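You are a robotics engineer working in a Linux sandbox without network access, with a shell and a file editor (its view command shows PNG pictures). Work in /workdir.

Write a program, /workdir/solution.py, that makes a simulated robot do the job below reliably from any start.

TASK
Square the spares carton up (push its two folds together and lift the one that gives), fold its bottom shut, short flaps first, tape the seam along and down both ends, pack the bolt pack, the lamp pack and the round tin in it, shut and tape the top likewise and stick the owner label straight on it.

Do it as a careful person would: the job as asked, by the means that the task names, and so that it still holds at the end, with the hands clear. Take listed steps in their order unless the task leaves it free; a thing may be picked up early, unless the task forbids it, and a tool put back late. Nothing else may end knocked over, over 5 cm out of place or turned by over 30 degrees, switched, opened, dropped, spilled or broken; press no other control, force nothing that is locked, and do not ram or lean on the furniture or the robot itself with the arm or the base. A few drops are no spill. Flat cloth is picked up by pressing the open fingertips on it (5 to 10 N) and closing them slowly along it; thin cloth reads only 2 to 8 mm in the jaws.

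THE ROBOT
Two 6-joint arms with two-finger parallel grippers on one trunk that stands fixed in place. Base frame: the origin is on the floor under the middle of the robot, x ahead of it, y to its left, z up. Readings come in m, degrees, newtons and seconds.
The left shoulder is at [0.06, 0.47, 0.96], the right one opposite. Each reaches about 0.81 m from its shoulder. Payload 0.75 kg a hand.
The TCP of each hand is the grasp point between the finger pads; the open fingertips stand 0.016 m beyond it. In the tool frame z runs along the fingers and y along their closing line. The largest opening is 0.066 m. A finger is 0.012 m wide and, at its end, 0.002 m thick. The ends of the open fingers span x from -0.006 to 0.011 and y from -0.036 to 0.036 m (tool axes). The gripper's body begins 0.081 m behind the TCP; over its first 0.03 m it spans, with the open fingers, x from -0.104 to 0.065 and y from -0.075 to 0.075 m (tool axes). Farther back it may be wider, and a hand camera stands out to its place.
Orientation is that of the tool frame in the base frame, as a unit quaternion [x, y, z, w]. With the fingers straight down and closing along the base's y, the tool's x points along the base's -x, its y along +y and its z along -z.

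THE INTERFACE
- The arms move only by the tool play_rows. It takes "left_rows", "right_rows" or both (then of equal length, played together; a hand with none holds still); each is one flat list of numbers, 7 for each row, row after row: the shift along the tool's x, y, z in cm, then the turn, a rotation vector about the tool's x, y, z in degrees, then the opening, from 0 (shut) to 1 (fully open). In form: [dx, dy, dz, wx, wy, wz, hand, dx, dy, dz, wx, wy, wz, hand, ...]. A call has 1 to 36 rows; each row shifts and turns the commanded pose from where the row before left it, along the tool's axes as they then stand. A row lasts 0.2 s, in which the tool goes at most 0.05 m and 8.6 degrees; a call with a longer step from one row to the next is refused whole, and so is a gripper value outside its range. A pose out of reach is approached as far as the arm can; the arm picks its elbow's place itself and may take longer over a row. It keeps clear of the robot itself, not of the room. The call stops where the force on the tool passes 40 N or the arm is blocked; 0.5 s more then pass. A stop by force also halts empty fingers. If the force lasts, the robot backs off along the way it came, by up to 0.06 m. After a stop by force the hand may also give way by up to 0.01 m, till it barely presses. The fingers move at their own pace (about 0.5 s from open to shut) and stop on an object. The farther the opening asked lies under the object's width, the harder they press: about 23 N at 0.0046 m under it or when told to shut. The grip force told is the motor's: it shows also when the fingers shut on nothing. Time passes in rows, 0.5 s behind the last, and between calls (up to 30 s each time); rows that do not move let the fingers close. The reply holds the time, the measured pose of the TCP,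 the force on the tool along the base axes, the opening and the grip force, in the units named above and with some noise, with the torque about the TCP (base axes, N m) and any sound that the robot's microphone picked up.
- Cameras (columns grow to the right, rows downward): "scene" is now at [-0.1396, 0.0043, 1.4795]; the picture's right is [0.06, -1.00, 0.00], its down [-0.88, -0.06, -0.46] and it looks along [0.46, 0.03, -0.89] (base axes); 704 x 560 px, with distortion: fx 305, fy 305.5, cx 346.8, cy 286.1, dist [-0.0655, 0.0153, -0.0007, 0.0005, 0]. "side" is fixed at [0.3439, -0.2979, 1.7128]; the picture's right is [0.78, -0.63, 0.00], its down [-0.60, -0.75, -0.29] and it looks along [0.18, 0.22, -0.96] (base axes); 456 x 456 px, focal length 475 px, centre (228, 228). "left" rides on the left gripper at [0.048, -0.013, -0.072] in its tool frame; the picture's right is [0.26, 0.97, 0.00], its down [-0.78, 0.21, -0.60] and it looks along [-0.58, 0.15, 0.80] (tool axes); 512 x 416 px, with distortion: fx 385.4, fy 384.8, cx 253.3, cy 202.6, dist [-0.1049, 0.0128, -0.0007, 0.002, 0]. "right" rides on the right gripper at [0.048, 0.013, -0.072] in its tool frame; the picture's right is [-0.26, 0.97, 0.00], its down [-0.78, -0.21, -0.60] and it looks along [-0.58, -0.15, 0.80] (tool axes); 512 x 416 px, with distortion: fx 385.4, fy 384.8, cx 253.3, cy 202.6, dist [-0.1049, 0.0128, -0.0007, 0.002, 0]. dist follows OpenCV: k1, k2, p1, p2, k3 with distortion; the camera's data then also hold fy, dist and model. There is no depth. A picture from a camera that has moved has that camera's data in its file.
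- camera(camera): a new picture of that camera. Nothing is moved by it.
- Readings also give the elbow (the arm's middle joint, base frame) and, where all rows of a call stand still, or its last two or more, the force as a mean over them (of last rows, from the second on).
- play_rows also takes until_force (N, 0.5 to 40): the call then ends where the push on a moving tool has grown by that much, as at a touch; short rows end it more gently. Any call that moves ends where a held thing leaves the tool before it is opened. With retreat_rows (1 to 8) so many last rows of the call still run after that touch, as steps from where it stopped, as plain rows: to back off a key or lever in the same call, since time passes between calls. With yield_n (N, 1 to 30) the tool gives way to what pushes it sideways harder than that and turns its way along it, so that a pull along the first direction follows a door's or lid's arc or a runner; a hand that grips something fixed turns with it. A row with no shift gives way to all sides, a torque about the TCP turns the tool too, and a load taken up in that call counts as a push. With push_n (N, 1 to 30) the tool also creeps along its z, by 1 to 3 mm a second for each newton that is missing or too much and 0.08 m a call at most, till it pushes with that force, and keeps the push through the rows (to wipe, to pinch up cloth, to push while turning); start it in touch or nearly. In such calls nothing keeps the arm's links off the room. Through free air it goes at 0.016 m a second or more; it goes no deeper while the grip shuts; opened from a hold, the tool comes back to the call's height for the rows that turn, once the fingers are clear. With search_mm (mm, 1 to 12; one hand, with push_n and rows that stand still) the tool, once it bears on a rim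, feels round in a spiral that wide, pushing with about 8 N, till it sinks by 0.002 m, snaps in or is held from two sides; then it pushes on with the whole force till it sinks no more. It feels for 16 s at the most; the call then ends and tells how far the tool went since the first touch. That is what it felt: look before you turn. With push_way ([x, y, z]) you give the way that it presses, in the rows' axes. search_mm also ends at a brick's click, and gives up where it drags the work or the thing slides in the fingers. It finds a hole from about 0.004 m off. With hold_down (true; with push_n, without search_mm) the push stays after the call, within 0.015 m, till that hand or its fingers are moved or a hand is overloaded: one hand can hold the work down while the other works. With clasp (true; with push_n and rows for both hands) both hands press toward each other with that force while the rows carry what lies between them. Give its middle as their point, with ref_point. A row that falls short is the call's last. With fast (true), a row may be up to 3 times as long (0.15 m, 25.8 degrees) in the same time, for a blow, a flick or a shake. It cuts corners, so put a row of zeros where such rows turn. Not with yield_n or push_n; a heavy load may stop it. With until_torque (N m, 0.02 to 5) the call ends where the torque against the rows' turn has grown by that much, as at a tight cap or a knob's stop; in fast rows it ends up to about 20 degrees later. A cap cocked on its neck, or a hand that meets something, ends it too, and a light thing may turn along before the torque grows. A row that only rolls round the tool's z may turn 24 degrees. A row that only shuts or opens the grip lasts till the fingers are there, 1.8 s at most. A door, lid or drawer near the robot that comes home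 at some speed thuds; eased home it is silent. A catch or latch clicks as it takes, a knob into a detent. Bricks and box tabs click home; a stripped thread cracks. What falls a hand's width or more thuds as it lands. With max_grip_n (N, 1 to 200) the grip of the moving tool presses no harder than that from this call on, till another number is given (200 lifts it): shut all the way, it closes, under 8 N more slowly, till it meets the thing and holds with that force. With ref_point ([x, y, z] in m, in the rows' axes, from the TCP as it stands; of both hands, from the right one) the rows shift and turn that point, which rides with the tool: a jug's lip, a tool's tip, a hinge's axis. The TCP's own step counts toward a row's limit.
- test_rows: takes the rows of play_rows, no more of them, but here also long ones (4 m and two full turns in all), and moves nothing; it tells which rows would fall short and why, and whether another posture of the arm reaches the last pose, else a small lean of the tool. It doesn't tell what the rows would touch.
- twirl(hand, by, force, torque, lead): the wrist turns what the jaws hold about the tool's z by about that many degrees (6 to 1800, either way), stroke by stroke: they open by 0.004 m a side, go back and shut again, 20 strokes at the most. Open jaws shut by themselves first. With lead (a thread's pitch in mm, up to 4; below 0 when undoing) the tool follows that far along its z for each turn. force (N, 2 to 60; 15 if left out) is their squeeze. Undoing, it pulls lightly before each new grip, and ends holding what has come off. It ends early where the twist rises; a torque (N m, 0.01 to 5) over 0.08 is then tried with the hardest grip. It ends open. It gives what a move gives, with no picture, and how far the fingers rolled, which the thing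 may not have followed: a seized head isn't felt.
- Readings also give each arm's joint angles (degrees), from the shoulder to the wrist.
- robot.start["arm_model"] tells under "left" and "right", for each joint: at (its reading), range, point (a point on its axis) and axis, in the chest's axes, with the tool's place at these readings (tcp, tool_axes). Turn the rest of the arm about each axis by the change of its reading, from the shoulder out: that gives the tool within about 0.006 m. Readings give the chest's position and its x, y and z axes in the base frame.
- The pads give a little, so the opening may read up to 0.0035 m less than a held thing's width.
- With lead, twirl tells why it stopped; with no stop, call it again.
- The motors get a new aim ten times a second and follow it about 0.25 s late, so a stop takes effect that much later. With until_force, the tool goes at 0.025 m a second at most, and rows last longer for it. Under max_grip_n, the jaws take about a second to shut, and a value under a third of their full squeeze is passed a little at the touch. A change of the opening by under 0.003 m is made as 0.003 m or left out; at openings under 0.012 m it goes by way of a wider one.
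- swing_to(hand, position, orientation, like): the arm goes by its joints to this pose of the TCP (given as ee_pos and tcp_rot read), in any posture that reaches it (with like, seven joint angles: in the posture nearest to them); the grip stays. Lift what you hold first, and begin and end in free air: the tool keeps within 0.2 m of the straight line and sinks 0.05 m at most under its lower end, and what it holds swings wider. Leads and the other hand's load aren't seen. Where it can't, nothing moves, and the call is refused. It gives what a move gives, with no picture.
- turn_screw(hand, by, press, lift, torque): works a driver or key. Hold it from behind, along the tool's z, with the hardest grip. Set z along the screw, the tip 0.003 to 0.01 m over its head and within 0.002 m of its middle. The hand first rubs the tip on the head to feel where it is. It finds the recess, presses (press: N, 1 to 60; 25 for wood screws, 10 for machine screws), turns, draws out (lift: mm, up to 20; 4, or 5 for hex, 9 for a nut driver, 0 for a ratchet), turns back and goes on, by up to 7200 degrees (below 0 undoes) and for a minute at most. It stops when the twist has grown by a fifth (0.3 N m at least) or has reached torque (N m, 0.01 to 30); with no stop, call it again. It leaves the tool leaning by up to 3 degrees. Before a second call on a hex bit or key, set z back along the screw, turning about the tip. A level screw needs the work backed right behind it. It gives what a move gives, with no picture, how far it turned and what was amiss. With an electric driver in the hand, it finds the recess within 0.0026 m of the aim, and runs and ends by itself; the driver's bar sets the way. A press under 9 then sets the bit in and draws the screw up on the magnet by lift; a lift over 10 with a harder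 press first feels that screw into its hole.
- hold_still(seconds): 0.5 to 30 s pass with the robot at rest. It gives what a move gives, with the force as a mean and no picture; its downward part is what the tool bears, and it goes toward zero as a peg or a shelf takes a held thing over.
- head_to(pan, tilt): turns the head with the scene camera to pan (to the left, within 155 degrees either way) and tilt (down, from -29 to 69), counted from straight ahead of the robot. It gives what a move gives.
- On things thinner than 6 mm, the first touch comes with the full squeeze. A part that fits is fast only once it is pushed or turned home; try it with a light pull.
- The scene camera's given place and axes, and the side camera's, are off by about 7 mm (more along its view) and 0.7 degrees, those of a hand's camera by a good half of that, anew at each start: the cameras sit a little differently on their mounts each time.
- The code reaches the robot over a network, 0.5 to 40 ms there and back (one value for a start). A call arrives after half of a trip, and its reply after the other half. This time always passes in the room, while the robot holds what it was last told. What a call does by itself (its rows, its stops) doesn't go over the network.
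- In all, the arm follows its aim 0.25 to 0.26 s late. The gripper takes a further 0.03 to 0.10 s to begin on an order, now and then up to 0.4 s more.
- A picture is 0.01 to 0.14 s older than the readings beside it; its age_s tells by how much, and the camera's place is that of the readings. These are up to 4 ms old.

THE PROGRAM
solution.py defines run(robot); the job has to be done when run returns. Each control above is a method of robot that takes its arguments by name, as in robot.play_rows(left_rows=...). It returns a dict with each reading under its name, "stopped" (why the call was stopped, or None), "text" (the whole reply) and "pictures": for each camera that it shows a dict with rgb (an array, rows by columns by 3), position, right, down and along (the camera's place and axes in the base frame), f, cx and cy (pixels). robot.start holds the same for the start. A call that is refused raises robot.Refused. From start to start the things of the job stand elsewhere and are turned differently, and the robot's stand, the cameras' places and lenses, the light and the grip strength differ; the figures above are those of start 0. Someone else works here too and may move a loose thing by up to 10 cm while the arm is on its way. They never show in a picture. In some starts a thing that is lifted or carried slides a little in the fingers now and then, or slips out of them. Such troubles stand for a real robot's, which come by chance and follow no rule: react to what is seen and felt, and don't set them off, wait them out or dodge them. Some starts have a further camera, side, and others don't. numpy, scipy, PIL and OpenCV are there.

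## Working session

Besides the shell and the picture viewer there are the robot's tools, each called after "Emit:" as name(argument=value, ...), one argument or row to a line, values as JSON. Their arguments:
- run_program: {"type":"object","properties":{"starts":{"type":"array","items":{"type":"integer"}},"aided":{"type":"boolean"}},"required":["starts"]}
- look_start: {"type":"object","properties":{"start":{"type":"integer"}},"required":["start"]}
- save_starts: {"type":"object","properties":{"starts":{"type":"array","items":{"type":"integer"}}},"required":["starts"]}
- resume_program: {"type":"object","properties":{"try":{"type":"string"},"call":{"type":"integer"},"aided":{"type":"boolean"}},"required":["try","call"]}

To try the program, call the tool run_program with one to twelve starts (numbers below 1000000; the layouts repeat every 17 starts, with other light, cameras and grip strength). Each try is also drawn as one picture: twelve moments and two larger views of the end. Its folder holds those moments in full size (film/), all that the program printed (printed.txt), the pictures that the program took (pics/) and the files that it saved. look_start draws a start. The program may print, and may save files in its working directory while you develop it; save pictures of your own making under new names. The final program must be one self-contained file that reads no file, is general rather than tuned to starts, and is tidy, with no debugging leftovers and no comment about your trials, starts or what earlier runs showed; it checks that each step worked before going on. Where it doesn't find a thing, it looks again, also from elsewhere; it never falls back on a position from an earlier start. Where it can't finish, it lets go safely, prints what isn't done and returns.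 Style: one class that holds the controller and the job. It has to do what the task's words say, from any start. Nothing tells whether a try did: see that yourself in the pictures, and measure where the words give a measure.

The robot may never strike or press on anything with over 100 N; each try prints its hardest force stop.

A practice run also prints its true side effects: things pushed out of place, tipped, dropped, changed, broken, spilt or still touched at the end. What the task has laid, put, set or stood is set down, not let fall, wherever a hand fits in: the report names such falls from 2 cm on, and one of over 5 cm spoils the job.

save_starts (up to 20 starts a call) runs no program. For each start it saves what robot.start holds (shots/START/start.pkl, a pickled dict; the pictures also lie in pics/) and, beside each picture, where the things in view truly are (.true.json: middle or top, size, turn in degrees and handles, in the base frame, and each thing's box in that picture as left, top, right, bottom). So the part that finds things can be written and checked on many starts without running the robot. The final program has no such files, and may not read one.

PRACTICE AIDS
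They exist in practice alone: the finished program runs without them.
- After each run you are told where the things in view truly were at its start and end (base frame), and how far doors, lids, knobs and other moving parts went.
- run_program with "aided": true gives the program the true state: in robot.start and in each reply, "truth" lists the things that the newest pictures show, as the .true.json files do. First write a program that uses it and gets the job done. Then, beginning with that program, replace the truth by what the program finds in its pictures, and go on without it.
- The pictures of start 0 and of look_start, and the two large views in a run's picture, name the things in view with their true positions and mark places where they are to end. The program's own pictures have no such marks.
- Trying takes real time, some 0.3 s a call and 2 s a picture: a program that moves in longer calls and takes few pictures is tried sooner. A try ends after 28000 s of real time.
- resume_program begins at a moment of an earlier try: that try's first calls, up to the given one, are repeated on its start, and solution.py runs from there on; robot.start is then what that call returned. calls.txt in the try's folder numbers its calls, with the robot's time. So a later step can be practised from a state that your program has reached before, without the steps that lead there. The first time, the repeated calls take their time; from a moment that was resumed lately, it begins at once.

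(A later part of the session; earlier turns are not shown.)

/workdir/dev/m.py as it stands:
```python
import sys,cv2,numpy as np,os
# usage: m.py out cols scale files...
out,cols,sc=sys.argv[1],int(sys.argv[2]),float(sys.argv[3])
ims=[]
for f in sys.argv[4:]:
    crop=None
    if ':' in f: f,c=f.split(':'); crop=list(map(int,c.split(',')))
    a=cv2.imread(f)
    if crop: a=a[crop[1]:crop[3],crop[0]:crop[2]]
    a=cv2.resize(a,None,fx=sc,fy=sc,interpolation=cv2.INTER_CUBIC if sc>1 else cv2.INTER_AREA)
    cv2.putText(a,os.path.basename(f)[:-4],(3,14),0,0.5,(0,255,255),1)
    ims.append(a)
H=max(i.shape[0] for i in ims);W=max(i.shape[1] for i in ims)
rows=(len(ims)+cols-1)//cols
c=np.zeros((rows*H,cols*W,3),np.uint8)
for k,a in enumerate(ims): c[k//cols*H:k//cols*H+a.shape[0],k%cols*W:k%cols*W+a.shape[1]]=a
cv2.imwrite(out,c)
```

```bash
cd /workdir && cat src/d_motion.py src/j_tape.py && cat dev/e25.py
```

```text
class Packer:
    """The controller of both arms, and the job."""

    def __init__(self, robot):
        self.robot = robot
        self.reply = robot.start
        self.head = None
        self.box = None
        self.things = {}
        self.arm = {}
        for hand in HANDS:
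            arm = self.arm[hand] = SimpleNamespace(
                offset=np.zeros(6), shift=np.zeros(3), mount=np.zeros(6), slip=np.zeros(6), push=np.zeros(3),
                load=(0.0, np.zeros(3)), held=np.zeros((0, 3)), nose=np.zeros(3), grip=self.width(hand),
                command=self.reading(hand))
            arm.q = self.joints(hand)

    # -------------------------------------------------------------- the arms

    def reading(self, hand):
        return (np.array(self.reply[hand + '_ee_pos']),
                Rotation.from_quat(self.reply[hand + '_tcp_rot']).as_matrix())

    def width(self, hand):
        return float(self.reply[hand + '_gripper_width'])

    def force(self, hand):
        return np.array(self.reply[hand + '_force'])

    def read_joints(self, hand):
        """The joint readings, sharpened by the finer reading of the TCP."""
        q = np.delete(np.array(self.reply[hand + '_joint angles'], float), 2)
        p, _, points, axes = chain(hand, q)
        J = np.radians(np.cross(axes, p - points).T)
        return q + J.T @ np.linalg.solve(J @ J.T + 4e-6 * np.eye(3), self.reading(hand)[0] - p)

    def joints(self, hand):
        return self.read_joints(hand) + self.arm[hand].offset

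    def placed(self, hand, q):
        p, R = fk(hand, q)
        return p + self.arm[hand].shift, R

    def pose(self, hand):
        """Where the tool truly is."""
        return self.placed(hand, self.joints(hand))

    def aim(self, hand):
        """Where the tool was last sent."""
        return self.placed(hand, self.arm[hand].q)

    def solve(self, hand, p, R, near=None):
        return ik(hand, p - self.arm[hand].shift, R, near)

    def lead(self, hand, q, slip, push):
        """How far the command must lead the joints against friction, weight and a wanted push."""
        p, R, points, axes = chain(hand, q)
        mass, centre = self.arm[hand].load

        def torque(at, force):
            return (np.cross(at - points, force) * axes).sum(1)

        own = (torque((points[1] + points[2]) / 2, -7.85 * Z) * [1, 1, 0, 0, 0, 0]
               + torque((points[2] + points[3]) / 2, -7.36 * Z) * [1, 1, 1, 0, 0, 0]
               + torque(points[3] + R @ [-0.015, 0, 0.09], -7.36 * Z))
        carried = torque(p + R @ centre, -9.81 * mass * Z)
        return (slip * (FRICTION + LOAD_FRICTION * np.abs(own + carried)) - DROOP * own
                + np.degrees((torque(p + R @ self.arm[hand].nose, push) - carried) / STIFFNESS))

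    def rows_for(self, paths):
        """The rows for lists of (joints, opening, push) of equal length, and the step that each row belongs to."""
        rows, steps = {hand: [] for hand in paths}, []
        for k, states in enumerate(zip(*paths.values())):
            moves = {}
            for hand, (q, grip, push) in zip(paths, states):
                arm = self.arm[hand]
                arm.slip, arm.q, arm.push = np.clip(arm.slip + (q - arm.q) / 0.15, -1, 1), q, push
                (p0, R0), arm.command = arm.command, fk(hand, q - arm.offset + self.lead(hand, q, arm.slip, push))
                moves[hand] = (R0, arm.command[0] - p0, turn_of(R0.T @ arm.command[1]), np.clip(grip / JAW, 0, 1))
            parts = 1 + int(max(max(np.linalg.norm(d) / 0.049, np.linalg.norm(w) / 8.5) for _, d, w, _ in moves.values()))
            steps += [k] * parts
            for hand, (R0, d, w, opening) in moves.items():
                rows[hand] += [[*((R0 @ turned(w * i / parts)).T @ d * 100 / parts), *(w / parts), opening]
                               for i in range(parts)]
        return rows, steps

    def play(self, paths, **options):
        """Plays lists of (joints, opening, push), one list a hand. Returns why it stopped, or None.

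        A flap that gives way in the jaws counts with the robot as a lost thing; empty hands go on after that stop."""
        count = max(len(path) for path in paths.values())
        paths = {hand: path + path[-1:] * (count - len(path)) for hand, path in paths.items()}
        for _ in range(6):
            rows, steps = self.rows_for(paths)
            for part in np.array_split(np.arange(len(steps)), -(-len(steps) // 36)):
                self.reply = self.robot.play_rows(
                    **{hand + '_rows': [float(v) for i in part for v in rows[hand][i]] for hand in paths}, **options)
                if self.reply['stopped']:
                    break
            stopped, row = self.reply['stopped'], re.search(r'stopped in row (\d+)', self.reply['text'])
            last = part[min(int(row[1]), len(part)) - 1 if row else -1]
            for hand in paths:
                self.arm[hand].grip = rows[hand][last][6] * JAW
            if stopped:
                self.take_over(paths)
            if 'left the tool' not in str(stopped) or any(len(self.arm[hand].held) for hand in paths):
                break
            paths = {hand: path[steps[last]:] for hand, path in paths.items()}
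        return stopped

    def take_over(self, moving):
        """Starts afresh from the measured poses, as the robot does after a stop; a resting hand presses again."""
        for hand, arm in self.arm.items():
            arm.command = self.reading(hand)
            if hand in moving:
                arm.q, arm.slip, arm.push = self.joints(hand), np.zeros(6), np.zeros(3)
        for hand, arm in self.arm.items():
            if hand not in moving:
                rows, _ = self.rows_for({hand: [(arm.q, arm.grip, arm.push)]})
                self.reply = self.robot.play_rows(**{hand + '_rows': np.ravel(rows[hand]).tolist()})

    def plan(self, goals, speed, spin, start=None):
        """Joint paths along straight lines through the waypoints, the hands in step; None if out of reach."""
        state, paths = {}, {hand: [] for hand in goals}
        for hand in goals:
            arm = self.arm[hand]
            q = arm.q if start is None else start[hand]
            state[hand] = (q, way(*self.placed(hand, q), arm.grip, arm.push))
        for k in range(max(len(ways) for ways in goals.values())):
            legs = {}
            for hand, ways in goals.items():
                a, b = state[hand][1], ways[min(k, len(ways) - 1)]
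                legs[hand] = (a, b, turn_of(a.R.T @ b.R))
            count = max(1, int(np.ceil(5 * max(max(np.linalg.norm(b.p - a.p) / speed, np.linalg.norm(w) / spin)
                                               for a, b, w in legs.values()) - 1e-6)))
            for hand, (a, b, w) in legs.items():
                q, grip = state[hand][0], a.grip if b.grip is None else b.grip
                for t in np.arange(1, count + 1) / count:
                    before, q = q, self.solve(hand, a.p + t * (b.p - a.p), a.R @ turned(t * w), q)
                    if margin(q) < 0 or np.abs(q - before).max() > 50:
                        return None
                    paths[hand].append((q, grip, a.push + t * (b.push - a.push)))
                state[hand] = (q, way(b.p, b.R, grip, b.push))
        return paths

    def move(self, speed=0.15, spin=35.0, options=None, **goals):
        """Moves one hand or both through waypoints. Returns why it stopped, or None."""
        goals = {hand: ways if isinstance(ways, list) else [ways] for hand, ways in goals.items()}
        paths = self.plan(goals, speed, spin)
        if paths is None:
            raise RuntimeError('a pose is out of reach of the ' + ' or '.join(goals) + ' arm')
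        return self.play(paths, **(options or {}))

    def swing(self, **goals):
        """Moves by the joints to postures, given as (joints, opening)."""
        return self.play({hand: self.sweep(hand, self.arm[hand].q, q, self.arm[hand].grip if grip is None else grip)
                          for hand, (q, grip) in goals.items()})

    def trim(self, *hands, gain=0.7):
        """In free air: learns from the miss how the robot's command differs from the one kept here."""
        for hand in hands:
            arm = self.arm[hand]
            (p, R), (p0, R0) = fk(hand, self.read_joints(hand)), fk(hand, arm.q - arm.offset)
            arm.command = (arm.command[0] + gain * (p - p0), turned(gain * turn_of(R @ R0.T)) @ arm.command[1])

    def settle(self, *hands, within=0.0012, tries=3):
        """In free air: corrects the hands until they are where they were sent."""
        for _ in range(tries):
            paths = {}
            for hand in hands:
                arm = self.arm[hand]
                if np.linalg.norm(self.pose(hand)[0] - self.aim(hand)[0]) > within:
                    self.trim(hand)
                    paths[hand] = [(arm.q, arm.grip, arm.push)]
                    arm.q = self.joints(hand)
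            if not paths:
                return
            self.play(paths)

    def jaws(self, force=None, **openings):
        """Opens or shuts the jaws where they are."""
        options = {} if force is None else {'max_grip_n': force}
        return self.play({hand: [(self.arm[hand].q, grip, self.arm[hand].push)] * 2
                          for hand, grip in openings.items()}, **options)

    def shifted(self, hand, by, grip=None):
        p, R = self.aim(hand)
        return way(p + by, R, grip)


    def unload(self, hand):
        arm = self.arm[hand]
        arm.load, arm.held, arm.nose = (0.0, np.zeros(3)), np.zeros((0, 3)), np.zeros(3)

    # ----------------------------------------------------------------- taping

    def gun_ways(self, grips):
        """The waypoints that reach the lying gun and raise it head down, and which of the grips they use."""
        gun, options = self.things['gun'], []
        for (k, grip), swivel in itertools.product(enumerate(grips), range(0, -23, -2)):
            G = rz(swivel) @ gun.R
            hold = way(gun.p + gun.R @ grip.p, G @ grip.R, 0.05)
            ways = [moved(hold, 0.08 * Z), hold]
            for pitch, swing in ((12, 5), (24, 15), (36, 30), (48, 48)):
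                spot = hold.p - G[:, 0] * max(0, hold.p[0] - 0.47) * pitch / 48
                spot[2] = TABLE - 0.004 - ((GUN_SKIN - grip.p) @ ry(pitch)[2]).min()
                ways.append(way(spot, rz(-swing) @ G @ ry(pitch) @ grip.R, 0.0))
            ways.append(way(ways[-1].p + 0.06 * Z, rz(-75) @ G @ ry(70) @ grip.R, 0.0))
            options.append((1e-4 * abs(swivel) + 1e-3 * k, ways, (ways, grip)))
        return self.choose('right', options, self.around('gun'))

    def carry_gun(self, grip):
        """Notes how the hand sits on the gun, in the gun's axes."""
        arm, self.gun_grip = self.arm['right'], grip
        arm.load = (GUN_MASS, (GUN_BALANCE - grip.p) @ grip.R)
        arm.held, arm.nose = (GUN_SKIN - grip.p) @ grip.R, (ROLLER - grip.p) @ grip.R

    def take_gun(self):
        ways, grip = self.gun_ways([way(GUN_GRIP, ry(-tilt) @ frame(-Z, -Y)) for tilt in (0, 6, 12, 20)])
        self.travel(right=ways)
        self.settle('right')
        self.move(right=ways[1], speed=0.08)
        self.jaws(right=0.0)
        self.note('gripped')
        self.carry_gun(grip)
        self.move(right=ways[2:], speed=0.08)

    def put_gun_back(self):
        ways, _ = self.gun_ways([self.gun_grip])
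        self.travel(but=('gun',), right=ways[:1:-1])
        self.move(right=ways[-2:1:-1] + [moved(ways[1], 0, 0.0)], speed=0.08)
        self.unload('right')
        self.jaws(right=0.05)
        self.move(right=ways[0])

    def roller_at(self, along, height, lean, push=(0, 0)):
        """The waypoint that sets the gun's roller over the seam, its handle leant the way of the run."""
        run = self.box.R[:, 0]
        G = frame(np.cross(Z, run), x=-Z * cos(lean) - run * sin(lean))
        spot = self.box.p + along * run + (HIGH / 2 + BOARD / 2 + height) * Z
        return way(spot + G @ (self.gun_grip.p - ROLLER), G @ self.gun_grip.R, None, push[0] * run + push[1] * Z)

    def tape_seam(self):
        """Rolls the tape up the far end, along the seam and down the near end, and cuts it there."""
        at, end, r = self.roller_at, LONG / 2 + BOARD, ROLLER_RADIUS

        def beside():
            return [at(-end - r - 0.025, 0.04, 12), at(-end - r - 0.015, -0.058, 10)]

        self.travel(but=('gun',), right=beside() + [at(-end, r, 0), at(end, r, 4), at(end + r, -0.1, 49)])
        self.see_gun_in_hand()
        self.move(right=beside(), speed=0.1)
        self.settle('right')
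        self.note('beside')
        self.move(speed=0.03, right=at(-end - r, -0.058, 10, (4, 0)))
        self.note('pressed')
        self.move(speed=0.04, right=at(-end - r, -0.012, 16, (4, 0)))
        self.note('up')
        self.move(speed=0.04, right=[at(-end - r + 0.003, 0.006, 14, (2, 0)), at(-end - 0.002, r + 0.003, 8),
                                     at(-end + 0.008, r, 2, (0, -3)), at(-end + 0.02, r, 0, (0, -7))])
        self.note('on', ['left'])
        self.move(speed=0.05, right=at(-0.03, r, 0, (0, -7)))
        self.note('mid', ['left'])
        w = flap(self.box, 3, -42)
        rest = self.flap_push(3, 90, frame(w.along * sin(-20) - w.reach * cos(-20), y=w.face), 0.0, 0.03, 0.02)
        self.move(speed=0.08, left=[self.shifted('left', 0.015 * Z), moved(rest, 0.015 * Z), rest,
                                    way(rest.p, rest.R, push=-12 * Z)])
        self.note('aside')
        self.move(speed=0.05, right=at(end - 0.012, r, 4, (0, -7)))
        self.note('end')
        self.move(speed=0.04, spin=20, right=[
            at(end - 0.005 + (r + 0.005) * sin(k), (r + 0.005) * cos(k) - 0.005, 6 + k * 0.47, (-3 * sin(k), -5 * cos(k)))
            for k in range(15, 91, 15)])
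        self.note('corner')
        self.move(speed=0.04, right=at(end + r, -0.062, 49, (-4, 0)))
        self.note('down', ['scene'])
        self.move(speed=0.04, right=at(end + r + 0.016, -0.1, 44))
        self.note('cut', ['scene'])
        self.move(speed=0.08, right=[at(end + r + 0.05, -0.1, 36), at(end + r + 0.05, 0.04, 20)])
RESUME = ('044_start1', 114)
def main(b):
    b.tape_seam()
    b.move(left=b.shifted('left', [0, 0.03, 0.05]))
    b.put_gun_back()
    b.travel(left=None, right=None)
    sync(b)
QUIET = True
```

```bash
cd /workdir && cat src/f_plan.py src/i_fold.py src/h_square.py
```

```text
    # --------------------------------------------------------- keeping clear

    def links(self, hand, q):
        """Points along the forearm and the upper arm."""
        points = chain(hand, q)[2] + self.arm[hand].shift
        return np.vstack([np.linspace(points[3], points[2], 10), np.linspace(points[2], points[1], 8)[:5]])

    def room(self, hand, q, opening, bodies):
        """How far the arm in this posture, with what it holds, stays from the bodies."""
        p, R = self.placed(hand, q)
        points = p + np.vstack([hand_skin(opening), self.arm[hand].held]) @ R.T
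        return min(gap(points, bodies), gap(self.links(hand, q), bodies) - 0.04)

    def other_arm(self, hand):
        other = HANDS[hand == 'left']
        arm = self.arm[other]
        p, R = self.placed(other, arm.q)
        shapes = [*finger_points(arm.grip), *HAND_BLOCKS] + [arm.held] * (len(arm.held) > 0)
        bodies = [body(p + R @ (c.min(0) + c.max(0)) / 2, R, np.ptp(c, axis=0)) for c in shapes]
        joints = chain(other, arm.q)[2]
        return bodies + [body((a + b) / 2, frame(b - a, y=rz(SIDE[other] * arm.q[0]) @ Y), (0.08, 0.08, 0.36))
                         for a, b in ((joints[1], joints[2]), (joints[2], joints[3]))]

    def around(self, *but):
        """All that stands on the table, but for the things named."""
        bodies = [thing for name, thing in self.things.items() if name not in but]
        return bodies if 'carton' in but else bodies + panels(self.box)

    def eased(self, hand, w):
        """The waypoint, leant about the fingertips toward the shoulder as far as the arm's reach demands."""
        tip = w.p + TIP * w.R[:, 2]
        axis = unit(np.cross(w.R[:, 2], tip - SHOULDER[hand]))
        for lean in range(0, 60, 2):
            R = turned(lean * axis) @ w.R
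            if np.linalg.norm(tip - (TIP + HAND) * R[:, 2] - SHOULDER[hand]) < 0.595:
                break
        return tip_way(tip, R, w.grip, w.push)

    def follow(self, hand, ways):
        """The postures in which the arm can go straight through all the waypoints, or None."""
        first = self.solve(hand, ways[0].p, ways[0].R)
        for q in () if first is None else sorted((first, flipped(first)), key=lambda q: abs(q[3]) - 60 * (q[4] > 0)):
            postures, fine = [], True
            for a, b in zip(ways[:1] + ways, ways):
                turn = turn_of(a.R.T @ b.R)
                count = 1 + int(max(np.linalg.norm(b.p - a.p) / 0.03, np.linalg.norm(turn) / 10))
                for t in np.arange(1, count + 1) / count:
                    if fine:
                        before, q = q, self.solve(hand, a.p + t * (b.p - a.p), a.R @ turned(t * turn), q)
                        fine = margin(q) > 5 and abs(q[4]) > 10 and np.abs(q - before).max() < 45
                postures.append(q)
            if fine:
                return postures
        return None

    def choose(self, hand, options, bodies, enough=0.015):
        """Of (cost, waypoints, value) options: the value of the cheapest one in reach with enough room."""
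        best = (-np.inf, None)
        for cost, ways, value in sorted(options, key=lambda option: option[0]):
            score = enough - cost
            if score <= best[0]:
                break
            postures = self.follow(hand, ways)
            for q, w in zip(postures or (), ways):
                if score > best[0]:
                    score = min(score, self.room(hand, q, w.grip or 0.0, bodies) - cost)
            if postures and score > best[0]:
                best = (score, value, cost)
        if best[1] is None:
            raise RuntimeError(f'the {hand} arm does not reach the work')
        self.note(f'chose {hand} room {best[0] + best[2]:.4f} cost {best[2]:.4f}', None)
        return best[1]

    def sweep(self, hand, q0, q1, grip):
        """A path that moves all joints evenly, but for the wrist's rolls, which rest while it straightens."""
        if q0[4] * q1[4] < 0 and np.abs(q1 - q0)[[3, 5]].max() > 1:
            a, b = (q0 + (q1 - q0) * np.clip((q0[4] - bend) / (q0[4] - q1[4]), 0, 1)
                    for bend in np.sign(q0[4]) * np.array([14, -14]))
            a[[3, 5]] = b[[3, 5]] = (a + b)[[3, 5]] / 2
            return self.sweep(hand, q0, a, grip) + self.sweep(hand, a, b, grip) + self.sweep(hand, b, q1, grip)
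        poses = [fk(hand, q0 + t * (q1 - q0)) for t in np.linspace(0, 1, 9)]
        count = 1 + int(8 * max(max(np.linalg.norm(b[0] - a[0]) / 0.04, np.linalg.norm(turn_of(a[1].T @ b[1])) / 8)
                                for a, b in zip(poses, poses[1:])))
        count = max(count, int(np.abs(q1 - q0).max() / 12))
        return [(q0 + (q1 - q0) * k / count, grip, np.zeros(3)) for k in range(1, count + 1)]

    def route(self, hand, goal, grip, bodies):
        """A path through free air to a posture."""
        start = self.arm[hand].q
        need = min(0.025, *(self.room(hand, q, grip, bodies) - 0.003 for q in (start, goal)))

        def raised(q, by):
            p, R = self.placed(hand, q)
            return self.solve(hand, p + by * (Z + 0.3 * unit((SHOULDER[hand] - p) * [1, 1, 0])), R, q)

        detours = [[]]
        for by in (0.05, 0.1, 0.16, 0.24):
            detours += [[raised(goal, by)], [raised(start, by)], [raised(start, by), raised(goal, by)]]
        detours += [[PARKED]] + [[raised(start, by), PARKED, raised(goal, by)] for by in (0.05, 0.1, 0.16)]
        chance = np.random.default_rng(0)
        detours += [[q + chance.normal(0, 18, 6) for q in (start, goal)] for _ in range(150)]
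        for detour in detours:
            if all(margin(q) > 0 for q in detour):
                stops = [start, *detour, goal]
                path = [step for a, b in zip(stops, stops[1:]) for step in self.sweep(hand, a, b, grip)]
                postures = [start] + [step[0] for step in path]
                postures += [(a + b) / 2 for a, b in zip(postures, postures[1:])]
                if all(self.room(hand, q, grip, bodies) >= need for q in postures):
                    return path
        raise RuntimeError(f'the {hand} arm finds no free way')

    def travel(self, but=(), **goals):
        """Takes the hands through free air to the first of the waypoints ahead of them; for None, parks them."""
        starts, paths = {hand: self.arm[hand].q for hand in goals}, {}
        try:
            for hand, ways in goals.items():
                postures = [PARKED] if ways is None else self.follow(hand, ways)
                if postures is None:
                    raise RuntimeError(f'a pose is out of reach of the {hand} arm')
                q, grip = postures[0], self.arm[hand].grip if ways is None or ways[0].grip is None else ways[0].grip
                paths[hand] = self.route(hand, q, grip, [*FURNITURE, *self.around(*but), *self.other_arm(hand)])
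                self.arm[hand].q = q
            apart = True
            for k in range(max(map(len, paths.values())) if len(paths) == 2 else 0):
                (q, grip, _), (self.arm['right'].q, _, _) = (paths[h][min(k, len(paths[h]) - 1)] for h in HANDS)
                apart = apart and self.room('left', q, grip, self.other_arm('left')) > 0.01
        finally:
            for hand, q in starts.items():
                self.arm[hand].q = q
        for group in [paths] if apart else [{hand: path} for hand, path in paths.items()]:
            if self.play(group):
                raise RuntimeError('an arm met something on its way')
            self.trim(*group, gain=0.4)

    def pinch(self, box, hold, fold=0.0):
        """The waypoint of a hand that pinches an upper flap, given as (flap, place along it, slant, side)."""
        k, along, slant, side = hold
        return moved(self.flap_grip(box, k, fold, slant, side, 0.0, 0.033), along * wall(box, k).along)

    def lead_by_flaps(self, places, stages):
        """Pinches two opposite flaps, given as (flap, place along it, slants), and leads the carton through stages."""
        box, holds, ways = self.box, {}, {}
        path = [box, *(carton(stage.p + 0.007 * Z, stage.R, stage.skew) for stage in (box, *stages)), stages[-1]]
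        for hand, (k, along, slants, sides) in places.items():
            options = []
            for side, slant, bend in itertools.product(sides, slants, (0, 10)):
                held = [self.pinch(stage, (k, along, slant, side), -bend) for stage in path]
                held = [self.eased(hand, moved(held[0], 0.055 * Z, JAW)), moved(held[0], 0, JAW), *held[1:]]
                cost = 1e-4 * (abs(slant) + 3 * bend)
                options.append((cost, held, (held, (k, along, slant, side))))
            ways[hand], holds[hand] = self.choose(hand, options, [])
        self.travel(**ways)
        self.settle(*HANDS, within=0.003)
        self.move(speed=0.08, **{hand: w[1] for hand, w in ways.items()})
        self.jaws(left=0.0, right=0.0)
        self.note('pinched')
        self.move(speed=0.08, **{hand: w[2:] for hand, w in ways.items()})
        self.box = carton(stages[-1].p, stages[-1].R, stages[-1].skew, box.flaps)
        return holds

    def let_go(self, *hands):
        """Opens the jaws and draws them off a flap."""
        self.jaws(**{hand: 0.04 for hand in hands})
        self.move(**{hand: self.eased(hand, self.shifted(hand, 0.055 * unit(Z - self.aim(hand)[1][:, 2])))
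                     for hand in hands})

    def at_work(self, yaw, skew=90.0):
        return carton([self.depth - 0.01, np.interp(yaw, (90, SEAM), (-0.015, -0.05)), self.box.p[2]], rz(yaw), skew)

    def true_up(self):
        """Bends the corners past square, so that they stay square."""
        slants = range(-24, 25, 8)
        self.lead_by_flaps({'left': (0, 0.0, slants, (1, -1)), 'right': (2, 0.0, slants, (1, -1))},
                           [self.at_work(90, skew) for skew in (90, 28, 90)])
        self.let_go(*HANDS)

    def turn_carton(self, yaw):
        return self.lead_by_flaps({'left': (3, 0.082, (-45,), (1,)), 'right': (1, 0.075, (0,), (-1,))},
                                  [self.at_work(yaw)])

    # ------------------------------------------------------ folding the flaps

    def flap_push(self, k, fold, R, grip, radius, aside=0.0, force=0.0):
        """The waypoint at which the fingers bear on the outside of upper flap k, a tip so far from its crease."""
        w = flap(self.box, k, fold)
        radius -= abs(R[:, 1] @ w.reach) * grip / 2
        points = (finger_skin(grip) - TIP * Z) @ R.T
        over = points[(0.02 < points @ w.reach + radius) & (points @ w.reach + radius < FLAP)]
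        spot = w.hinge + w.reach * radius + w.along * aside + w.face * (BOARD / 2 - (over @ w.face).min())
        return tip_way(spot, R, grip, -force * w.face)

    def fold_short_flaps(self):
        """Folds both short flaps past level, each hand pushing against the other."""
        ways = {}
        for hand, k in (('left', 0), ('right', 2)):
            out, arc = wall(self.box, k).out, []
            for fold in (-15, 0, 15, 30, 50, 70, 90, 110, 126):
                lean = np.interp(fold, (0, 90, 130), (32, 15, 6))
                R = frame(-Z * cos(lean) - out * sin(lean), x=-out)
                arc.append(self.flap_push(k, fold, R, 0.056, 0.056, force=2.0 * (fold > 0)))
            ways[hand] = [self.eased(hand, moved(arc[0], 0.05 * Z))] + arc
        self.travel(**ways)
        self.settle(*HANDS, within=0.003)
        self.move(speed=0.06, **{hand: w[1:] for hand, w in ways.items()})
        self.note('folded')
        self.move(speed=0.1, **{hand: [moved(back, 0) for back in w[-2:3:-1]] for hand, w in ways.items()})
        self.box.flaps[0, [0, 2]] = 62

    def astride(self, hold, lean, grip, inside, height, push=(0, 0, 0)):
        """The waypoint of a hand astride an upper flap, by the place of the outer fingertip from the crease."""
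        k, along, slant, side = hold
        w = flap(self.box, k, lean)
        R = frame(w.along * sin(slant) - w.reach * cos(slant), y=side * w.face)
        spot = w.hinge + along * w.along - inside * w.out + height * Z - w.face * grip / 2
        low = min((R @ [x, 0, 0] for x in (-0.002, 0.009)), key=lambda corner: corner[2])
        return tip_way(spot - low, R, grip, push)

    def outer_push(self, hold, fold, lean, grip, force, radius=0.06):
        """The waypoint at which the outer finger of a hand astride a flap pushes it in."""
        return self.astride(hold, lean, grip, radius * sin(fold) - 0.002 * cos(fold),
                            radius * cos(fold) + 0.002 * sin(fold), -force * flap(self.box, hold[0], fold).face)

    def crease_left_flap(self):
        """Squeezes the left short flap against its wall, so that it springs back no higher than level."""
        options = []
        for side, slant, along in itertools.product((1, -1), (8, 12, 16), (0.008, 0.016, 0.024)):
            hold = (0, -side * along, -side * slant, side)
            ways = [self.astride(hold, lean, JAW, -0.02, height)
                    for lean, height in ((-12, 0.1), (-5, 0.03), (0, 0.0), (0, -0.028))]
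            options.append((1e-4 * slant, ways, (ways, hold)))
        ways, hold = self.choose('left', options, panels(self.box)[5:8:2], 0.01)
        self.travel(right=None, left=ways)
        self.settle('left', within=0.003)
        self.move(speed=0.07, left=ways[1:] + [self.astride(hold, 0, grip, -0.002 - 4 * grip ** 2, -0.028)
                                               for grip in np.linspace(0.06, 0.0, 9)])
        self.jaws(left=0.0)
        self.note('squeezed')
        self.move(speed=0.08, left=[self.astride(hold, 0, grip, -0.006, -0.028) for grip in (0.02, 0.035, 0.05)]
                  + [moved(w, 0, 0.05) for w in ways[2::-1]])
        self.box.flaps[0, 0] = 90

    def fold_over_edge(self, hand, k, along):
        """Folds a long flap with the inner finger of the open hand; the outer one ends on the wall, as a stop."""
        w, options = flap(self.box, k, -34), []
        for side, slant in itertools.product((1, -1), range(-36, 37, 9)):
            R = frame(w.along * sin(slant) - w.reach * cos(slant), y=side * w.face)
            arc = [self.flap_push(k, fold, R, JAW, np.interp(fold, (45, 90), (0.07, 0.054)), along, 6 * (fold > 0))
                   for fold in (-12, *range(0, 91, 15))]
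            ways = [moved(arc[0], 0.03 * Z)] + arc
            options.append((1e-4 * abs(slant), ways, ways))
        ways = self.choose(hand, options, self.other_arm(hand) + self.around('carton'))
        self.travel(**{hand: ways})
        self.settle(hand, within=0.003)
        self.move(speed=0.06, **{hand: ways[1:5]}); self.note('30')
        self.move(speed=0.06, **{hand: ways[5:7]}); self.note('60')
        self.move(speed=0.06, **{hand: ways[7:] + [way(ways[-1].p, ways[-1].R, push=-8 * Z)]})
        self.box.flaps[0, k] = 90
        self.note('folded')
        return ways

    def fold_long_flaps(self, left, right):
        """With both long flaps pinched: folds them over the short ones, and leaves a left finger on each."""
        self.let_go('left')
        self.jaws(right=0.026)
        self.move(speed=0.05, right=[self.astride(right, 0, 0.026, -0.004, height) for height in (0.05, -0.01)])
        self.box.flaps[0, 2] = 90
        self.note('held')
        first = self.fold_over_edge('left', 3, -0.06)
        self.move(right=self.eased('right', self.astride(right, 0, 0.026, -0.012, 0.11)))
        second = self.fold_over_edge('right', 1, 0.06)
        self.move(speed=0.08, left=[moved(w, 0) for w in first[-2:3:-1]])
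        self.box.flaps[0, 3] = 45
        hold = (3, 0.03, -42, 1)
        ways = [self.outer_push(hold, fold, 0, 0.055, max(0, fold - 45) / 7.5, 0.06) for fold in (30, 45, 60, 75, 90)]
        self.travel(left=[moved(ways[0], 0.03 * Z)] + ways)
        self.move(speed=0.06, left=ways + [way(ways[-1].p, ways[-1].R, push=-15 * Z)])
        self.box.flaps[0] = 90
        self.note('astride')
        self.move(right=moved(second[3], 0))

    # ------------------------------------------------- squaring the carton up

    def on_table(self, spot, R, grip, toward, lift=0.0, push=(0, 0, 0)):
        """The waypoint with the fingertips on the table and their foremost low corner at a spot."""
        tips = np.vstack([finger[:4] for finger in finger_points(grip)]) @ R.T
        return way(spot - toward * (tips @ toward).max() + (lift - tips[:, 2].min()) * Z, R, grip, push)

    def stop_pose(self, fold, yaw, aside):
        """How the left hand can bear on the lower layer of the left fold: its axes, and where along the fold."""
        Q, options, points = rz(yaw), [], hand_skin(0.0)
        for roll, lean, back in itertools.product(range(0, 360, 15), range(20, 36, 3), range(-10, 41, 10)):
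            R = ry(-back) @ rx(-lean) @ rz(roll) @ frame(-Z, Y)
            edges = np.vstack([finger[:8] for finger in finger_points(0.0)]) @ R.T
            foremost = edges[edges[:, 1].argmin()]
            height = foremost[2] - edges[:, 2].min()
            if 0.0015 < height < 0.0044:
                beyond = (points @ R.T - foremost)[points[:, 2] < -0.02]
                more = 98 - np.degrees(np.arctan2(beyond[:, 2], -beyond[:, 1])).min()
                for along in (0.0, -0.012, -0.022, 0.012):
                    first = self.on_table(fold + Q @ [along, 0.008, 0], Q @ R, 0.0, -Q[:, 1])
                    last = self.on_table(aside + along * X, rx(-more) @ R, 0.0, -Y, 0.03)
                    ways = [moved(first, 0.09 * Z), first, self.on_table(aside + along * X, R, 0.0, -Y), last]
                    cost = 0.1 * abs(along) + 1e-4 * more + 2 * abs(height - 0.003)
                    options.append((cost, ways, (ways, R, more, along)))
        return self.choose('left', options, [FURNITURE[1], *self.around('carton')])

    def pusher_pose(self, fold, yaw, along):
        """How the right hand's two fingers can bear on the top edge of the right fold."""
        Q, options = rz(yaw), []
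        for side, lean, grip, shift in itertools.product((1, -1), (6, 0), (0.046, 0.03), (0.0, 0.008, -0.008)):
            at = np.clip(along + shift, grip / 2 - 0.042, 0.042 - grip / 2)
            R = rx(lean) @ frame(-Z, x=-side * Y)
            cost = 3e-4 * (6 - lean) + 0.002 * (side < 0) + 0.15 * (0.046 - grip) + 0.3 * abs(at - along)
            options.append((cost, [self.on_table(fold + Q @ [at, -LONG - SHORT - 0.012, 0], Q @ R, grip, Q[:, 1])],
                            (R, grip, at)))
        return self.choose('right', options, self.around('carton'), 0.008)

    def feel_table(self, **poses):
        """Sets the fingertips on the table and corrects the arms' height by what they read there."""
        self.move(speed=0.02, **{hand: way(w.p - 0.0025 * Z, w.R, w.grip) for hand, w in poses.items()})
        for hand, w in poses.items():
            arm, (p, R) = self.arm[hand], self.pose(hand)
            high = p[2] + (np.vstack(finger_points(self.width(hand))) @ R[2]).min() - TABLE
            arm.shift, arm.mount = arm.shift - high * Z, arm.mount - high * np.eye(6)[2]

    def square_up(self, force):
        """Pushes the two folds together, lifts the right one and brings the walls upright."""
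        fold = self.box.p + self.box.R @ [(LONG + SHORT * cos(self.box.skew)) / 2, 0, 0]
        fold[2], yaw = TABLE, heading(self.box.R[:, 2])
        aside = np.array([self.depth, 0.05, TABLE])
        ways, stop, more, along = self.stop_pose(fold, yaw, aside)
        pusher, grip, at = self.pusher_pose(fold, yaw, along)
        sides = np.vstack(finger_points(grip)) @ pusher.T
        low, high = (rim[rim[:, 1].argmax()] * [0, 1, 1] for rim in (sides[:4], sides[4:8]))

        def hands(skew, push, shifted=0.0, leant=0.0, back=0.0, down=0.0):
            Q, spot = rz(yaw * (1 - shifted)), fold + shifted * (aside - fold) + back * Y
            left = self.on_table(spot + Q @ [along, 0.002 * sin(skew), 0], Q @ rx(-more * leant) @ stop, 0.0, -Q[:, 1],
                                 0.03 * leant + 0.003 * (down == 0), Q @ [0, -0.85 * push, -down])
            edge = [at, -LONG - SHORT * cos(skew) - 0.002 * sin(skew), 2 * BOARD + SHORT * sin(skew)]
            touch = low + unit(high - low) * np.interp(skew, (10, 40), (0.009, 0.012))
            return left, way(spot + Q @ (edge - touch), Q @ pusher, grip, Q @ [0, push, 0])

        def go(steps, speed):
            left, right = zip(*steps)
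            return self.move(left=list(left), right=list(right), speed=speed)

        Q = rz(yaw)
        beside = {'left': self.on_table(fold + Q @ [along, 0.008, 0], Q @ stop, 0.0, -Q[:, 1]),
                  'right': self.on_table(fold + Q @ [at, -LONG - SHORT - 0.012, 0], Q @ pusher, grip, Q[:, 1])}
        self.travel(left=ways, right=[moved(beside['right'], 0.09 * Z), beside['right']])
        self.move(speed=0.08, **{hand: way(w.p + 0.016 * Z, w.R) for hand, w in beside.items()})
        self.settle(*HANDS)
        self.feel_table(**beside)
        self.move(speed=0.02, **{hand: way(w.p + 0.003 * Z, w.R) for hand, w in beside.items()})
        go([hands(2, 0), hands(2, 0, down=4)] + [hands(2, f, down=4) for f in np.linspace(4, force, 5)], 0.02)
        self.note('pushed')
        go([hands(a, force, down=4) for a in (6, 10)], 0.015)
        self.note('gave')
        go([hands(a, np.interp(a, (10, 16, 25, 40, 55), (force, 12, 8, 5, 3)), down=4) for a in range(13, 56, 3)], 0.06)
        self.note('55')
        go([hands(55, 2), hands(55, 2, 1), hands(60, 2, 1, 0.3)], 0.06)
        self.note('moved')
        go([hands(a, 2, 1, min(1.0, (a - 50) / 30)) for a in range(65, 91, 5)], 0.07)
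        self.note('square')
        go([hands(a, 1, 1, np.clip((a - 50) / 30, 0, 1), 0.07 * min(1.0, (90 - a) / 50)) for a in range(85, 29, -5)], 0.07)
        self.note('released')
        self.box = lying(aside + 0.07 * Y, 0.0, 28.0)
        self.move(left=self.shifted('left', [0, 0.01, 0.1]),
                  right=[self.shifted('right', [0, -0.025, 0.02]), self.shifted('right', [0, -0.03, 0.1])])

    def flap_grip(self, box, k, fold, slant, side, grip=None, depth=0.03):
        """The waypoint that holds upper flap k by its edge, the hand slanted in the flap's plane."""
        w = flap(box, k, fold)
        R = frame(w.along * sin(slant) - w.reach * cos(slant), y=side * w.face)
        return tip_way(w.hinge + w.reach * (FLAP - depth), R, grip)

    def stand_up(self):
        """Takes the lying tube by its upper bottom flap and stands it on end, bottom up."""
        box = carton(self.box.p, self.box.R @ rx(180), 180 - self.box.skew)
        hinge = wall(box, 3).hinge
        offset = box.R[:, 0] * ((box.p - hinge) @ box.R[:, 0] - 0.01)
        hinge, yaw = hinge + offset, heading(-box.R[:, 2])
        goal = np.array([self.depth + 0.055, -0.05, TABLE + FLAP + HIGH + 0.001])
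        options = []
        for side, slant, bend in itertools.product((1, -1), (22, 30, 38), (35, 42, 50)):
            hold = moved(self.flap_grip(box, 3, -bend, slant, side, JAW, 0.036), offset)
            under = moved(hold, -min(0.038, hold.p[2] - TABLE - 0.05) * Z)

            def carried(to, tilt):
                turn = ry(tilt) @ rz(-yaw)
                return way(to + turn @ (hold.p - hinge), turn @ hold.R)

            ways = [moved(under, 0.045 * box.R[:, 2] + 0.06 * Z), moved(under, 0.045 * box.R[:, 2]), under, hold,
                    carried(hinge + 0.1 * Z, 10), carried(goal + [-0.12, 0, 0.055], 90 - bend),
                    carried(goal + [-0.05, 0, 0.022], 90 - bend), carried(goal, 90 - bend)]
            options.append((1e-4 * (slant - 22) + 3e-4 * (bend - 35), ways, ways))
        ways = self.choose('right', options, [FURNITURE[1], *self.around('carton')])
        self.travel(right=ways)
        self.move(right=ways[1], speed=0.1)
        self.settle('right')
        self.move(right=ways[2:4], speed=0.06)
        self.note('scooped')
        self.jaws(right=0.0)
        self.note('pinched')
        self.move(right=ways[4:6], speed=0.1)
        self.note('hangs', ['scene'])
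        self.move(right=ways[6:], speed=0.06)
        self.note('stands')
        self.jaws(right=0.04)
        self.move(right=moved(ways[-1], -0.06 * ways[-1].R[:, 2]))
        self.box = carton([self.depth, -0.04, TABLE + FLAP + HIGH / 2], rz(90), 135)
```

```bash
cd /workdir && cat dev/truth.py dev/dev.py dev/dog.py mk dev/t.sh dev/p.sh && sh dev/t.sh 045_start1 | cut -c1-260
```

```text
def true_box(T):
    names = ('left', 'back', 'right', 'front')
    flaps = [[T.get(f'{n} {e} flap', {}).get('now', 0) for n in names] for e in ('top', 'bottom')]
    def pairs(skew):
        P = panels(carton(np.zeros(3), np.eye(3), skew, flaps)); A = []; B = []
        for k, n in enumerate(names):
            t = T.get('' if n == 'front' else n + ' wall')
            if t: A.append(P[k].p); B.append(t['centre'])
            for j, e in enumerate(('top', 'bottom')):
                t, f = T.get(f'{n} {e} flap'), P[4 + 4 * j + k]
                if t: A += [f.p, f.p - f.R[:, 1] * FLAP / 2]; B += [t['centre'], t['pivot']]
        return np.array(A), np.array(B)
    sk = [180 - t['now'] if n == 'back wall' else t['now'] for n, t in T.items() if n.endswith(' wall')]
    best = None
    for skew in sk[:1] or range(2, 179):
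        A, B = pairs(skew)
        if len(A) < 4: return None
        u, _, vt = np.linalg.svd((B - B.mean(0)).T @ (A - A.mean(0)))
        R = u @ np.diag([1, 1, np.linalg.det(u @ vt)]) @ vt; p = B.mean(0) - R @ A.mean(0)
        e = np.abs(A @ R.T + p - B).max()
        if best is None or e < best[0]: best = (e, carton(p, R, skew, flaps))
    c = best[1]; c.err = best[0]
    if c.R[2, 2] < -0.7:
        c.R = c.R @ rx(180); c.skew = 180 - c.skew; c.flaps = c.flaps[::-1][:, [0, 3, 2, 1]]
    if c.R[2, 2] > 0.7 and c.R[:, 0] @ (Y - 0.8 * X) < 0:
        c.R = c.R @ rz(180); c.flaps = c.flaps[:, [2, 3, 0, 1]]
    return c
def show(c):
    return f"C{(c.p*1000).round().astype(int)} h{heading(c.R[:,0]):.0f} r{np.degrees(np.arcsin(c.R[2,0])):.0f} t{np.degrees(np.arccos(min(1,c.R[2,2]))):.0f} s{c.skew:.0f}"
def true_things(T):
    out = {}
    for n, k in (('bolt pack', 'bolt pack'), ('lamp pack', 'lamp pack'), ('round tin', 'round tin'), ('label feeder', 'feeder'), ('owner label', 'label'), ('red tape gun', 'gun')):
        if n in T: out[k] = body(T[n]['centre'], rz(T[n]['yaw']), T[n]['size'])
    return out
def seed(b, s):
    import glob, json
    T = {}
    for f in glob.glob(f'/workdir/shots/{s}/pics/*.true.json'):
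        for t in json.load(open(f))['things']: T[t['name'].replace('spares carton', '').strip()] = t
    T.update(b.T())
    b.box, b.things = true_box(T), true_things(T)
    b.things['leaflet'] = body((b.box.p[0] + 0.32, 0, 0.85), np.eye(3), (0.12, 0.44, 0.27))

import pickle, time, traceback
np.set_printoptions(precision=4, suppress=True, linewidth=200)
DOWN = frame(-Z, Y)
class Spy:
    def __init__(self, robot, n=0):
        self.r, self.n, self.start, self.Refused = robot, n, robot.start, robot.Refused
        self.truth = robot.start.get('truth', [])
    def __getattr__(self, name):
        f = getattr(self.r, name)
        def g(**k):
            r = f(**k)
            self.n += 1
            self.truth = r.get('truth', self.truth)
            extra = [l for l in r['text'].split('\n') if l and not l.startswith(('t:', 'left_', 'right_', 'left joints', 'right joints', 'chest', 'head', 'taken', 'stops so far'))]
            if extra: print(f'   #{self.n}', ' / '.join(extra).replace(' (the readings are from after the stop); the commanded pose is now the measured one', '')[:200])
            return r
        return g

class Dev(Packer):
    def __init__(self, robot, resume=None, call=0):
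        Packer.__init__(self, Spy(robot, call))
        self.states = {}
        if resume:
            import glob
            S = pickle.load(open(glob.glob(f'/workdir/runs/{resume}*/states.pkl')[0], 'rb'))
            k = max(n for n in S if n <= call)
            self.__dict__.update(pickle.loads(S[k]))
            self.states = {n: v for n, v in S.items() if n <= k}
            for a in self.arm.values(): a.__dict__.setdefault('held', np.zeros((0, 3))); a.__dict__.setdefault('nose', np.zeros(3))
    def keep(self):
        self.states[self.robot.n] = pickle.dumps({k: v for k, v in self.__dict__.items() if k not in ('robot', 'reply', 'states') and not k.startswith('_')})
    def play(self, paths, **o):
        r = Packer.play(self, paths, **o)
        self.keep()
        return r
    def move(self, speed=0.15, spin=35.0, options=None, **goals):
        try:
            return Packer.move(self, speed, spin, options, **goals)
        except RuntimeError:
            for h, g in goals.items():
                print('   from', h, self.arm[h].q.round())
                for w in (g if isinstance(g, list) else [g])[:14]:
                    q = self.solve(h, w.p, w.R); print('   ', w.p, None if q is None else q.round())
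            raise
    def look(self, camera):
        v = Packer.look(self, camera)
        v.truth, v.n = self.T(), self.robot.n
        v.tools = {h: self.pose(h) for h in HANDS}
        self._views = getattr(self, '_views', []) + [v]
        return v
    def T(self):
        return {t['name'].replace('spares carton', '').strip(): t for t in self.robot.truth}
    def see(self, tag, cams=(), hands=HANDS):
        for c in cams: self.robot.camera(camera=c) if c == 'side' else self.look(c)
        T = self.T()
        s = f"#{self.robot.n} {tag}"
        for h in hands:
            p, R = self.pose(h)
            s += f" {h[0].upper()}{(p*1000).round().astype(int)}e{((p-self.aim(h)[0])*1000).round().astype(int)}F{np.round(self.force(h)).astype(int)}w{self.width(h)*1000:.0f}"
        c = true_box(T)
        if c: s += ' | ' + show(c)
        s += ' ' + ' '.join(''.join(w[0] for w in n.split()[:2]) + f"{t['now']:.0f}" for n, t in sorted(T.items()) if 'flap' in n and abs(t['now']) > 1.5)
        print(' '.join(s.split()).replace('[ ', '['), flush=True)
        self.keep()
        return T

def run(robot):
    b = Dev(robot, *RESUME)
    try:
        main(b)
    except Exception:
        print(''.join(traceback.format_exc().splitlines(True)[-12:]))
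    pickle.dump(b.states, open('states.pkl', 'wb'))
    b.keep(); pickle.dump(b.states, open('states.pkl', 'wb'))
    pickle.dump(getattr(b, '_views', []), open('views.pkl', 'wb'))
    if QUIET: print('\n' * 3000)
RESUME = ()
QUIET = False
def peek(b, hand, eye, target, tag='v'):
    best = None
    for a in range(0, 360, 20):
        w = looking(hand, np.array(eye, float), target, rz(a) @ X + 0.01 * Z)
        q = b.solve(hand, w.p, w.R)
        if margin(q) > 3:
            low = min(p[:, 2].min() for p in b.arm_parts(hand, q, JAW))
            s = min(low, 0.80) - 0.0001 * np.abs(q - b.arm[hand].q).sum()
            if low > 0.785 and (best is None or s > best[0]): best = (s, q)
    if best is None: print('no view', eye); return
    b.swing(**{hand: (best[1], None)}); b.see(tag, [hand], hands=[hand])
def _note(self, tag, cams=()): print(tag) if cams is None else self.see(tag, cams)
Dev.note = _note
FAKE = False
def sync(b, tag='sync'):
    T = b.see(tag, ['scene', 'side'] if 'side' in b.robot.start['pictures'] or SIDECAM else ['scene'], [])
    if not FAKE and true_box(T):
        b.box = true_box(T)
        if b.box.R[2, 2] > 0.99: b.box.R = rz(heading(b.box.R[:, 0]))
SIDECAM = True
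def _follow(self, hand, ways):
    r = Packer.follow(self, hand, ways)
    if r is None and VERBOSE:
        print('  no:', ' | '.join(f"{np.linalg.norm(w.p - HAND * w.R[:, 2] - SHOULDER[hand]):.3f}" + ('' if self.solve(hand, w.p, w.R) is None else str(self.solve(hand, w.p, w.R)[[1, 3, 4, 5]].round().astype(int).tolist())) for w in ways[:3] + ways[-2:]))
    return r
Dev.follow = _follow
VERBOSE = False
def true_grip(b):
    t = b.T().get('red tape gun')
    if not t: return b.gun_grip
    p, R = b.pose('right')
    c, h = (np.array(t['centre']) - p) @ R, (np.array(t['handles'][0]) - p) @ R
    x = unit((c - h) * [1, 0, 1]); G = np.column_stack([x, -Y, np.cross(x, -Y)])
    return way(-c @ G, G.T)
def gun(b, tag, cams=()):
    b.see(tag, cams)
    g = true_grip(b); p, R = b.pose('right'); G = R @ g.R.T
    r = (p + G @ (ROLLER - g.p) - b.box.p) @ b.box.R - (HIGH / 2 + BOARD / 2) * Z
    print('    roller', (r * 1000).round(), 'grip', (g.p * 1000).round(), 'tilt', round(np.degrees(np.arcsin(g.R[0, 2]))), [t for t in b.robot.truth if 'tape' in t['name'] and 'gun' not in t['name']])
def _note(self, tag, cams=()):
    if cams is None: print(tag)
    elif self.arm['right'].load[0] == GUN_MASS: gun(self, tag, cams)
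    else: self.see(tag, cams)
Dev.note = _note
def _gih(self):
    gun(self, 'in hand', ['right']); self.carry_gun(true_grip(self))
if not hasattr(Packer, 'see_gun_in_hand'): Dev.see_gun_in_hand = _gih
import faulthandler as _fh, sys as _sys, signal as _sig
_LIMIT = 600
_fh.dump_traceback_later(_LIMIT + 60, exit=True, file=_sys.__stderr__)
def _late(*a):
    raise TimeoutError('watchdog')
_sig.signal(_sig.SIGALRM, _late); _sig.alarm(_LIMIT)
#!/bin/bash
cd /workdir; cat dev/dog.py src/[a-y]*.py dev/truth.py dev/dev.py "$@" > solution.py; python3 -m py_compile solution.py; grep -n "^ *while " solution.py; true
#!/bin/bash
# compact print of a run's log
cd /workdir; grep -v '^$' $(ls -d runs/$1*|head -1)/printed.txt | python3 -c "
import sys,re
last={}
for l in sys.stdin:
    l=l.rstrip()
    for k,p in (('L',r' L\[.*?\]w\d+'),('R',r' R\[.*?\]w\d+'),('C',r' \| C.*')):
        m=re.search(p,l)
        if m:
            key=re.sub(r'F\[.*?\]','',m[0]); v=[int(x) for x in re.findall(r'-?\d+',key)]
            if k in last and len(v)==len(last[k]) and max(abs(a-b) for a,b in zip(v,last[k]))<=1: l=l.replace(m[0],'')
            else: last[k]=v
    print(l.replace(' []','')[:220])"
#!/bin/bash
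# p.sh run cols scale  cam,index[:crop] ...   (index from the end, 1 = last)
cd /workdir; rm -f v/a.png; d=$(ls -d runs/$1*|head -1)/pics; c=$2; s=$3; shift 3; F=()
for a in "$@"; do k=${a%%:*}; cr=${a#$k}; F+=("$(ls $d/*_${k%%,*}.png | tail -${k##*,} | head -1)$cr"); done
python3 dev/m.py v/a.png $c $s "${F[@]}"
#117 in hand L[411 -36 927]e[2 0 1]F[0 3 26]w55 R[592 -110 1149]e[0 0 3]F[2 0 0]w22 | C[451 -51 856] h156 r-0 t0 s90 bb90 fb90 ft6 lb97 rb90
    roller [-158.  -28.   49.] grip [-48. -14.   4.] tilt 6
#121 beside R[589 -117 1044]e[0 1 0]F[5 3 -4]w22
    roller [-151.   -3.  -58.] grip [-48. -15.   4.] tilt 7
#122 pressed R[576 -111 1043]e[0 0 -1]F[16 2 -6]w22
    roller [-132.   -1.  -59.] grip [-49. -16.   4.] tilt 6
   #123 heard: rip
#123 up R[557 -104 1085]e[0 -1 -5]F[13 2 -8]w22
    roller [-132.   -1.  -17.] grip [-48. -16.   4.] tilt 7
   #124 heard: rip
#125 on R[585 -124 1107]e[8 -12 -3]F[12 2 4]w22
    roller [-123.    5.    7.] grip [-49. -15.   4.] tilt 7
#127 mid R[529 -105 1109]e[18 -23 -2]F[14 0 5]w26
    roller [-82.   9.  12.] grip [-45. -28.   3.] tilt 8
#128 aside L[456 24 918]e[0 3 -5]F[5 -3 20]w0 R[508 -82 1100]e[-3 -1 -10]F[0 1 -1]w22 | C[322 33 857] h158 r0 t0 s89 bb90 fb90 lb97 rb90
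    roller [-32.  -2.  -9.] grip [-58. -14.   2.] tilt 9
   #129 heard: snap
#129 end R[395 -34 1087]e[26 -16 -26]F[15 4 -6]w26
    roller [ 56.  -4. -19.] grip [-55. -29.  -1.] tilt 13
#130 corner L[455 25 916]e[-1 4 -7]F[1 -1 20]w0 R[237 47 1064]e[17 -5 6]F[1 1 2]w23 | C[319 38 856] h157 r0 t0 s89 bb90 fb90 lb97 rb90
    roller [98. -6.  5.] grip [-59. -20.  -3.] tilt 10
#132 down R[232 51 1018]e[14 -1 19]F[-1 3 8]w26
    roller [ 95. -10. -19.] grip [-52. -30.  -2.] tilt 8
#134 cut R[221 58 999]e[5 4 28]F[1 1 13]w33
    roller [116. -12. -39.] grip [-47. -41.  -2.] tilt 7
chose right room 0.0150 cost 0.0012
#143 sync | C[318 45 856] h159 r0 t0 s89 bb90 lb97
```

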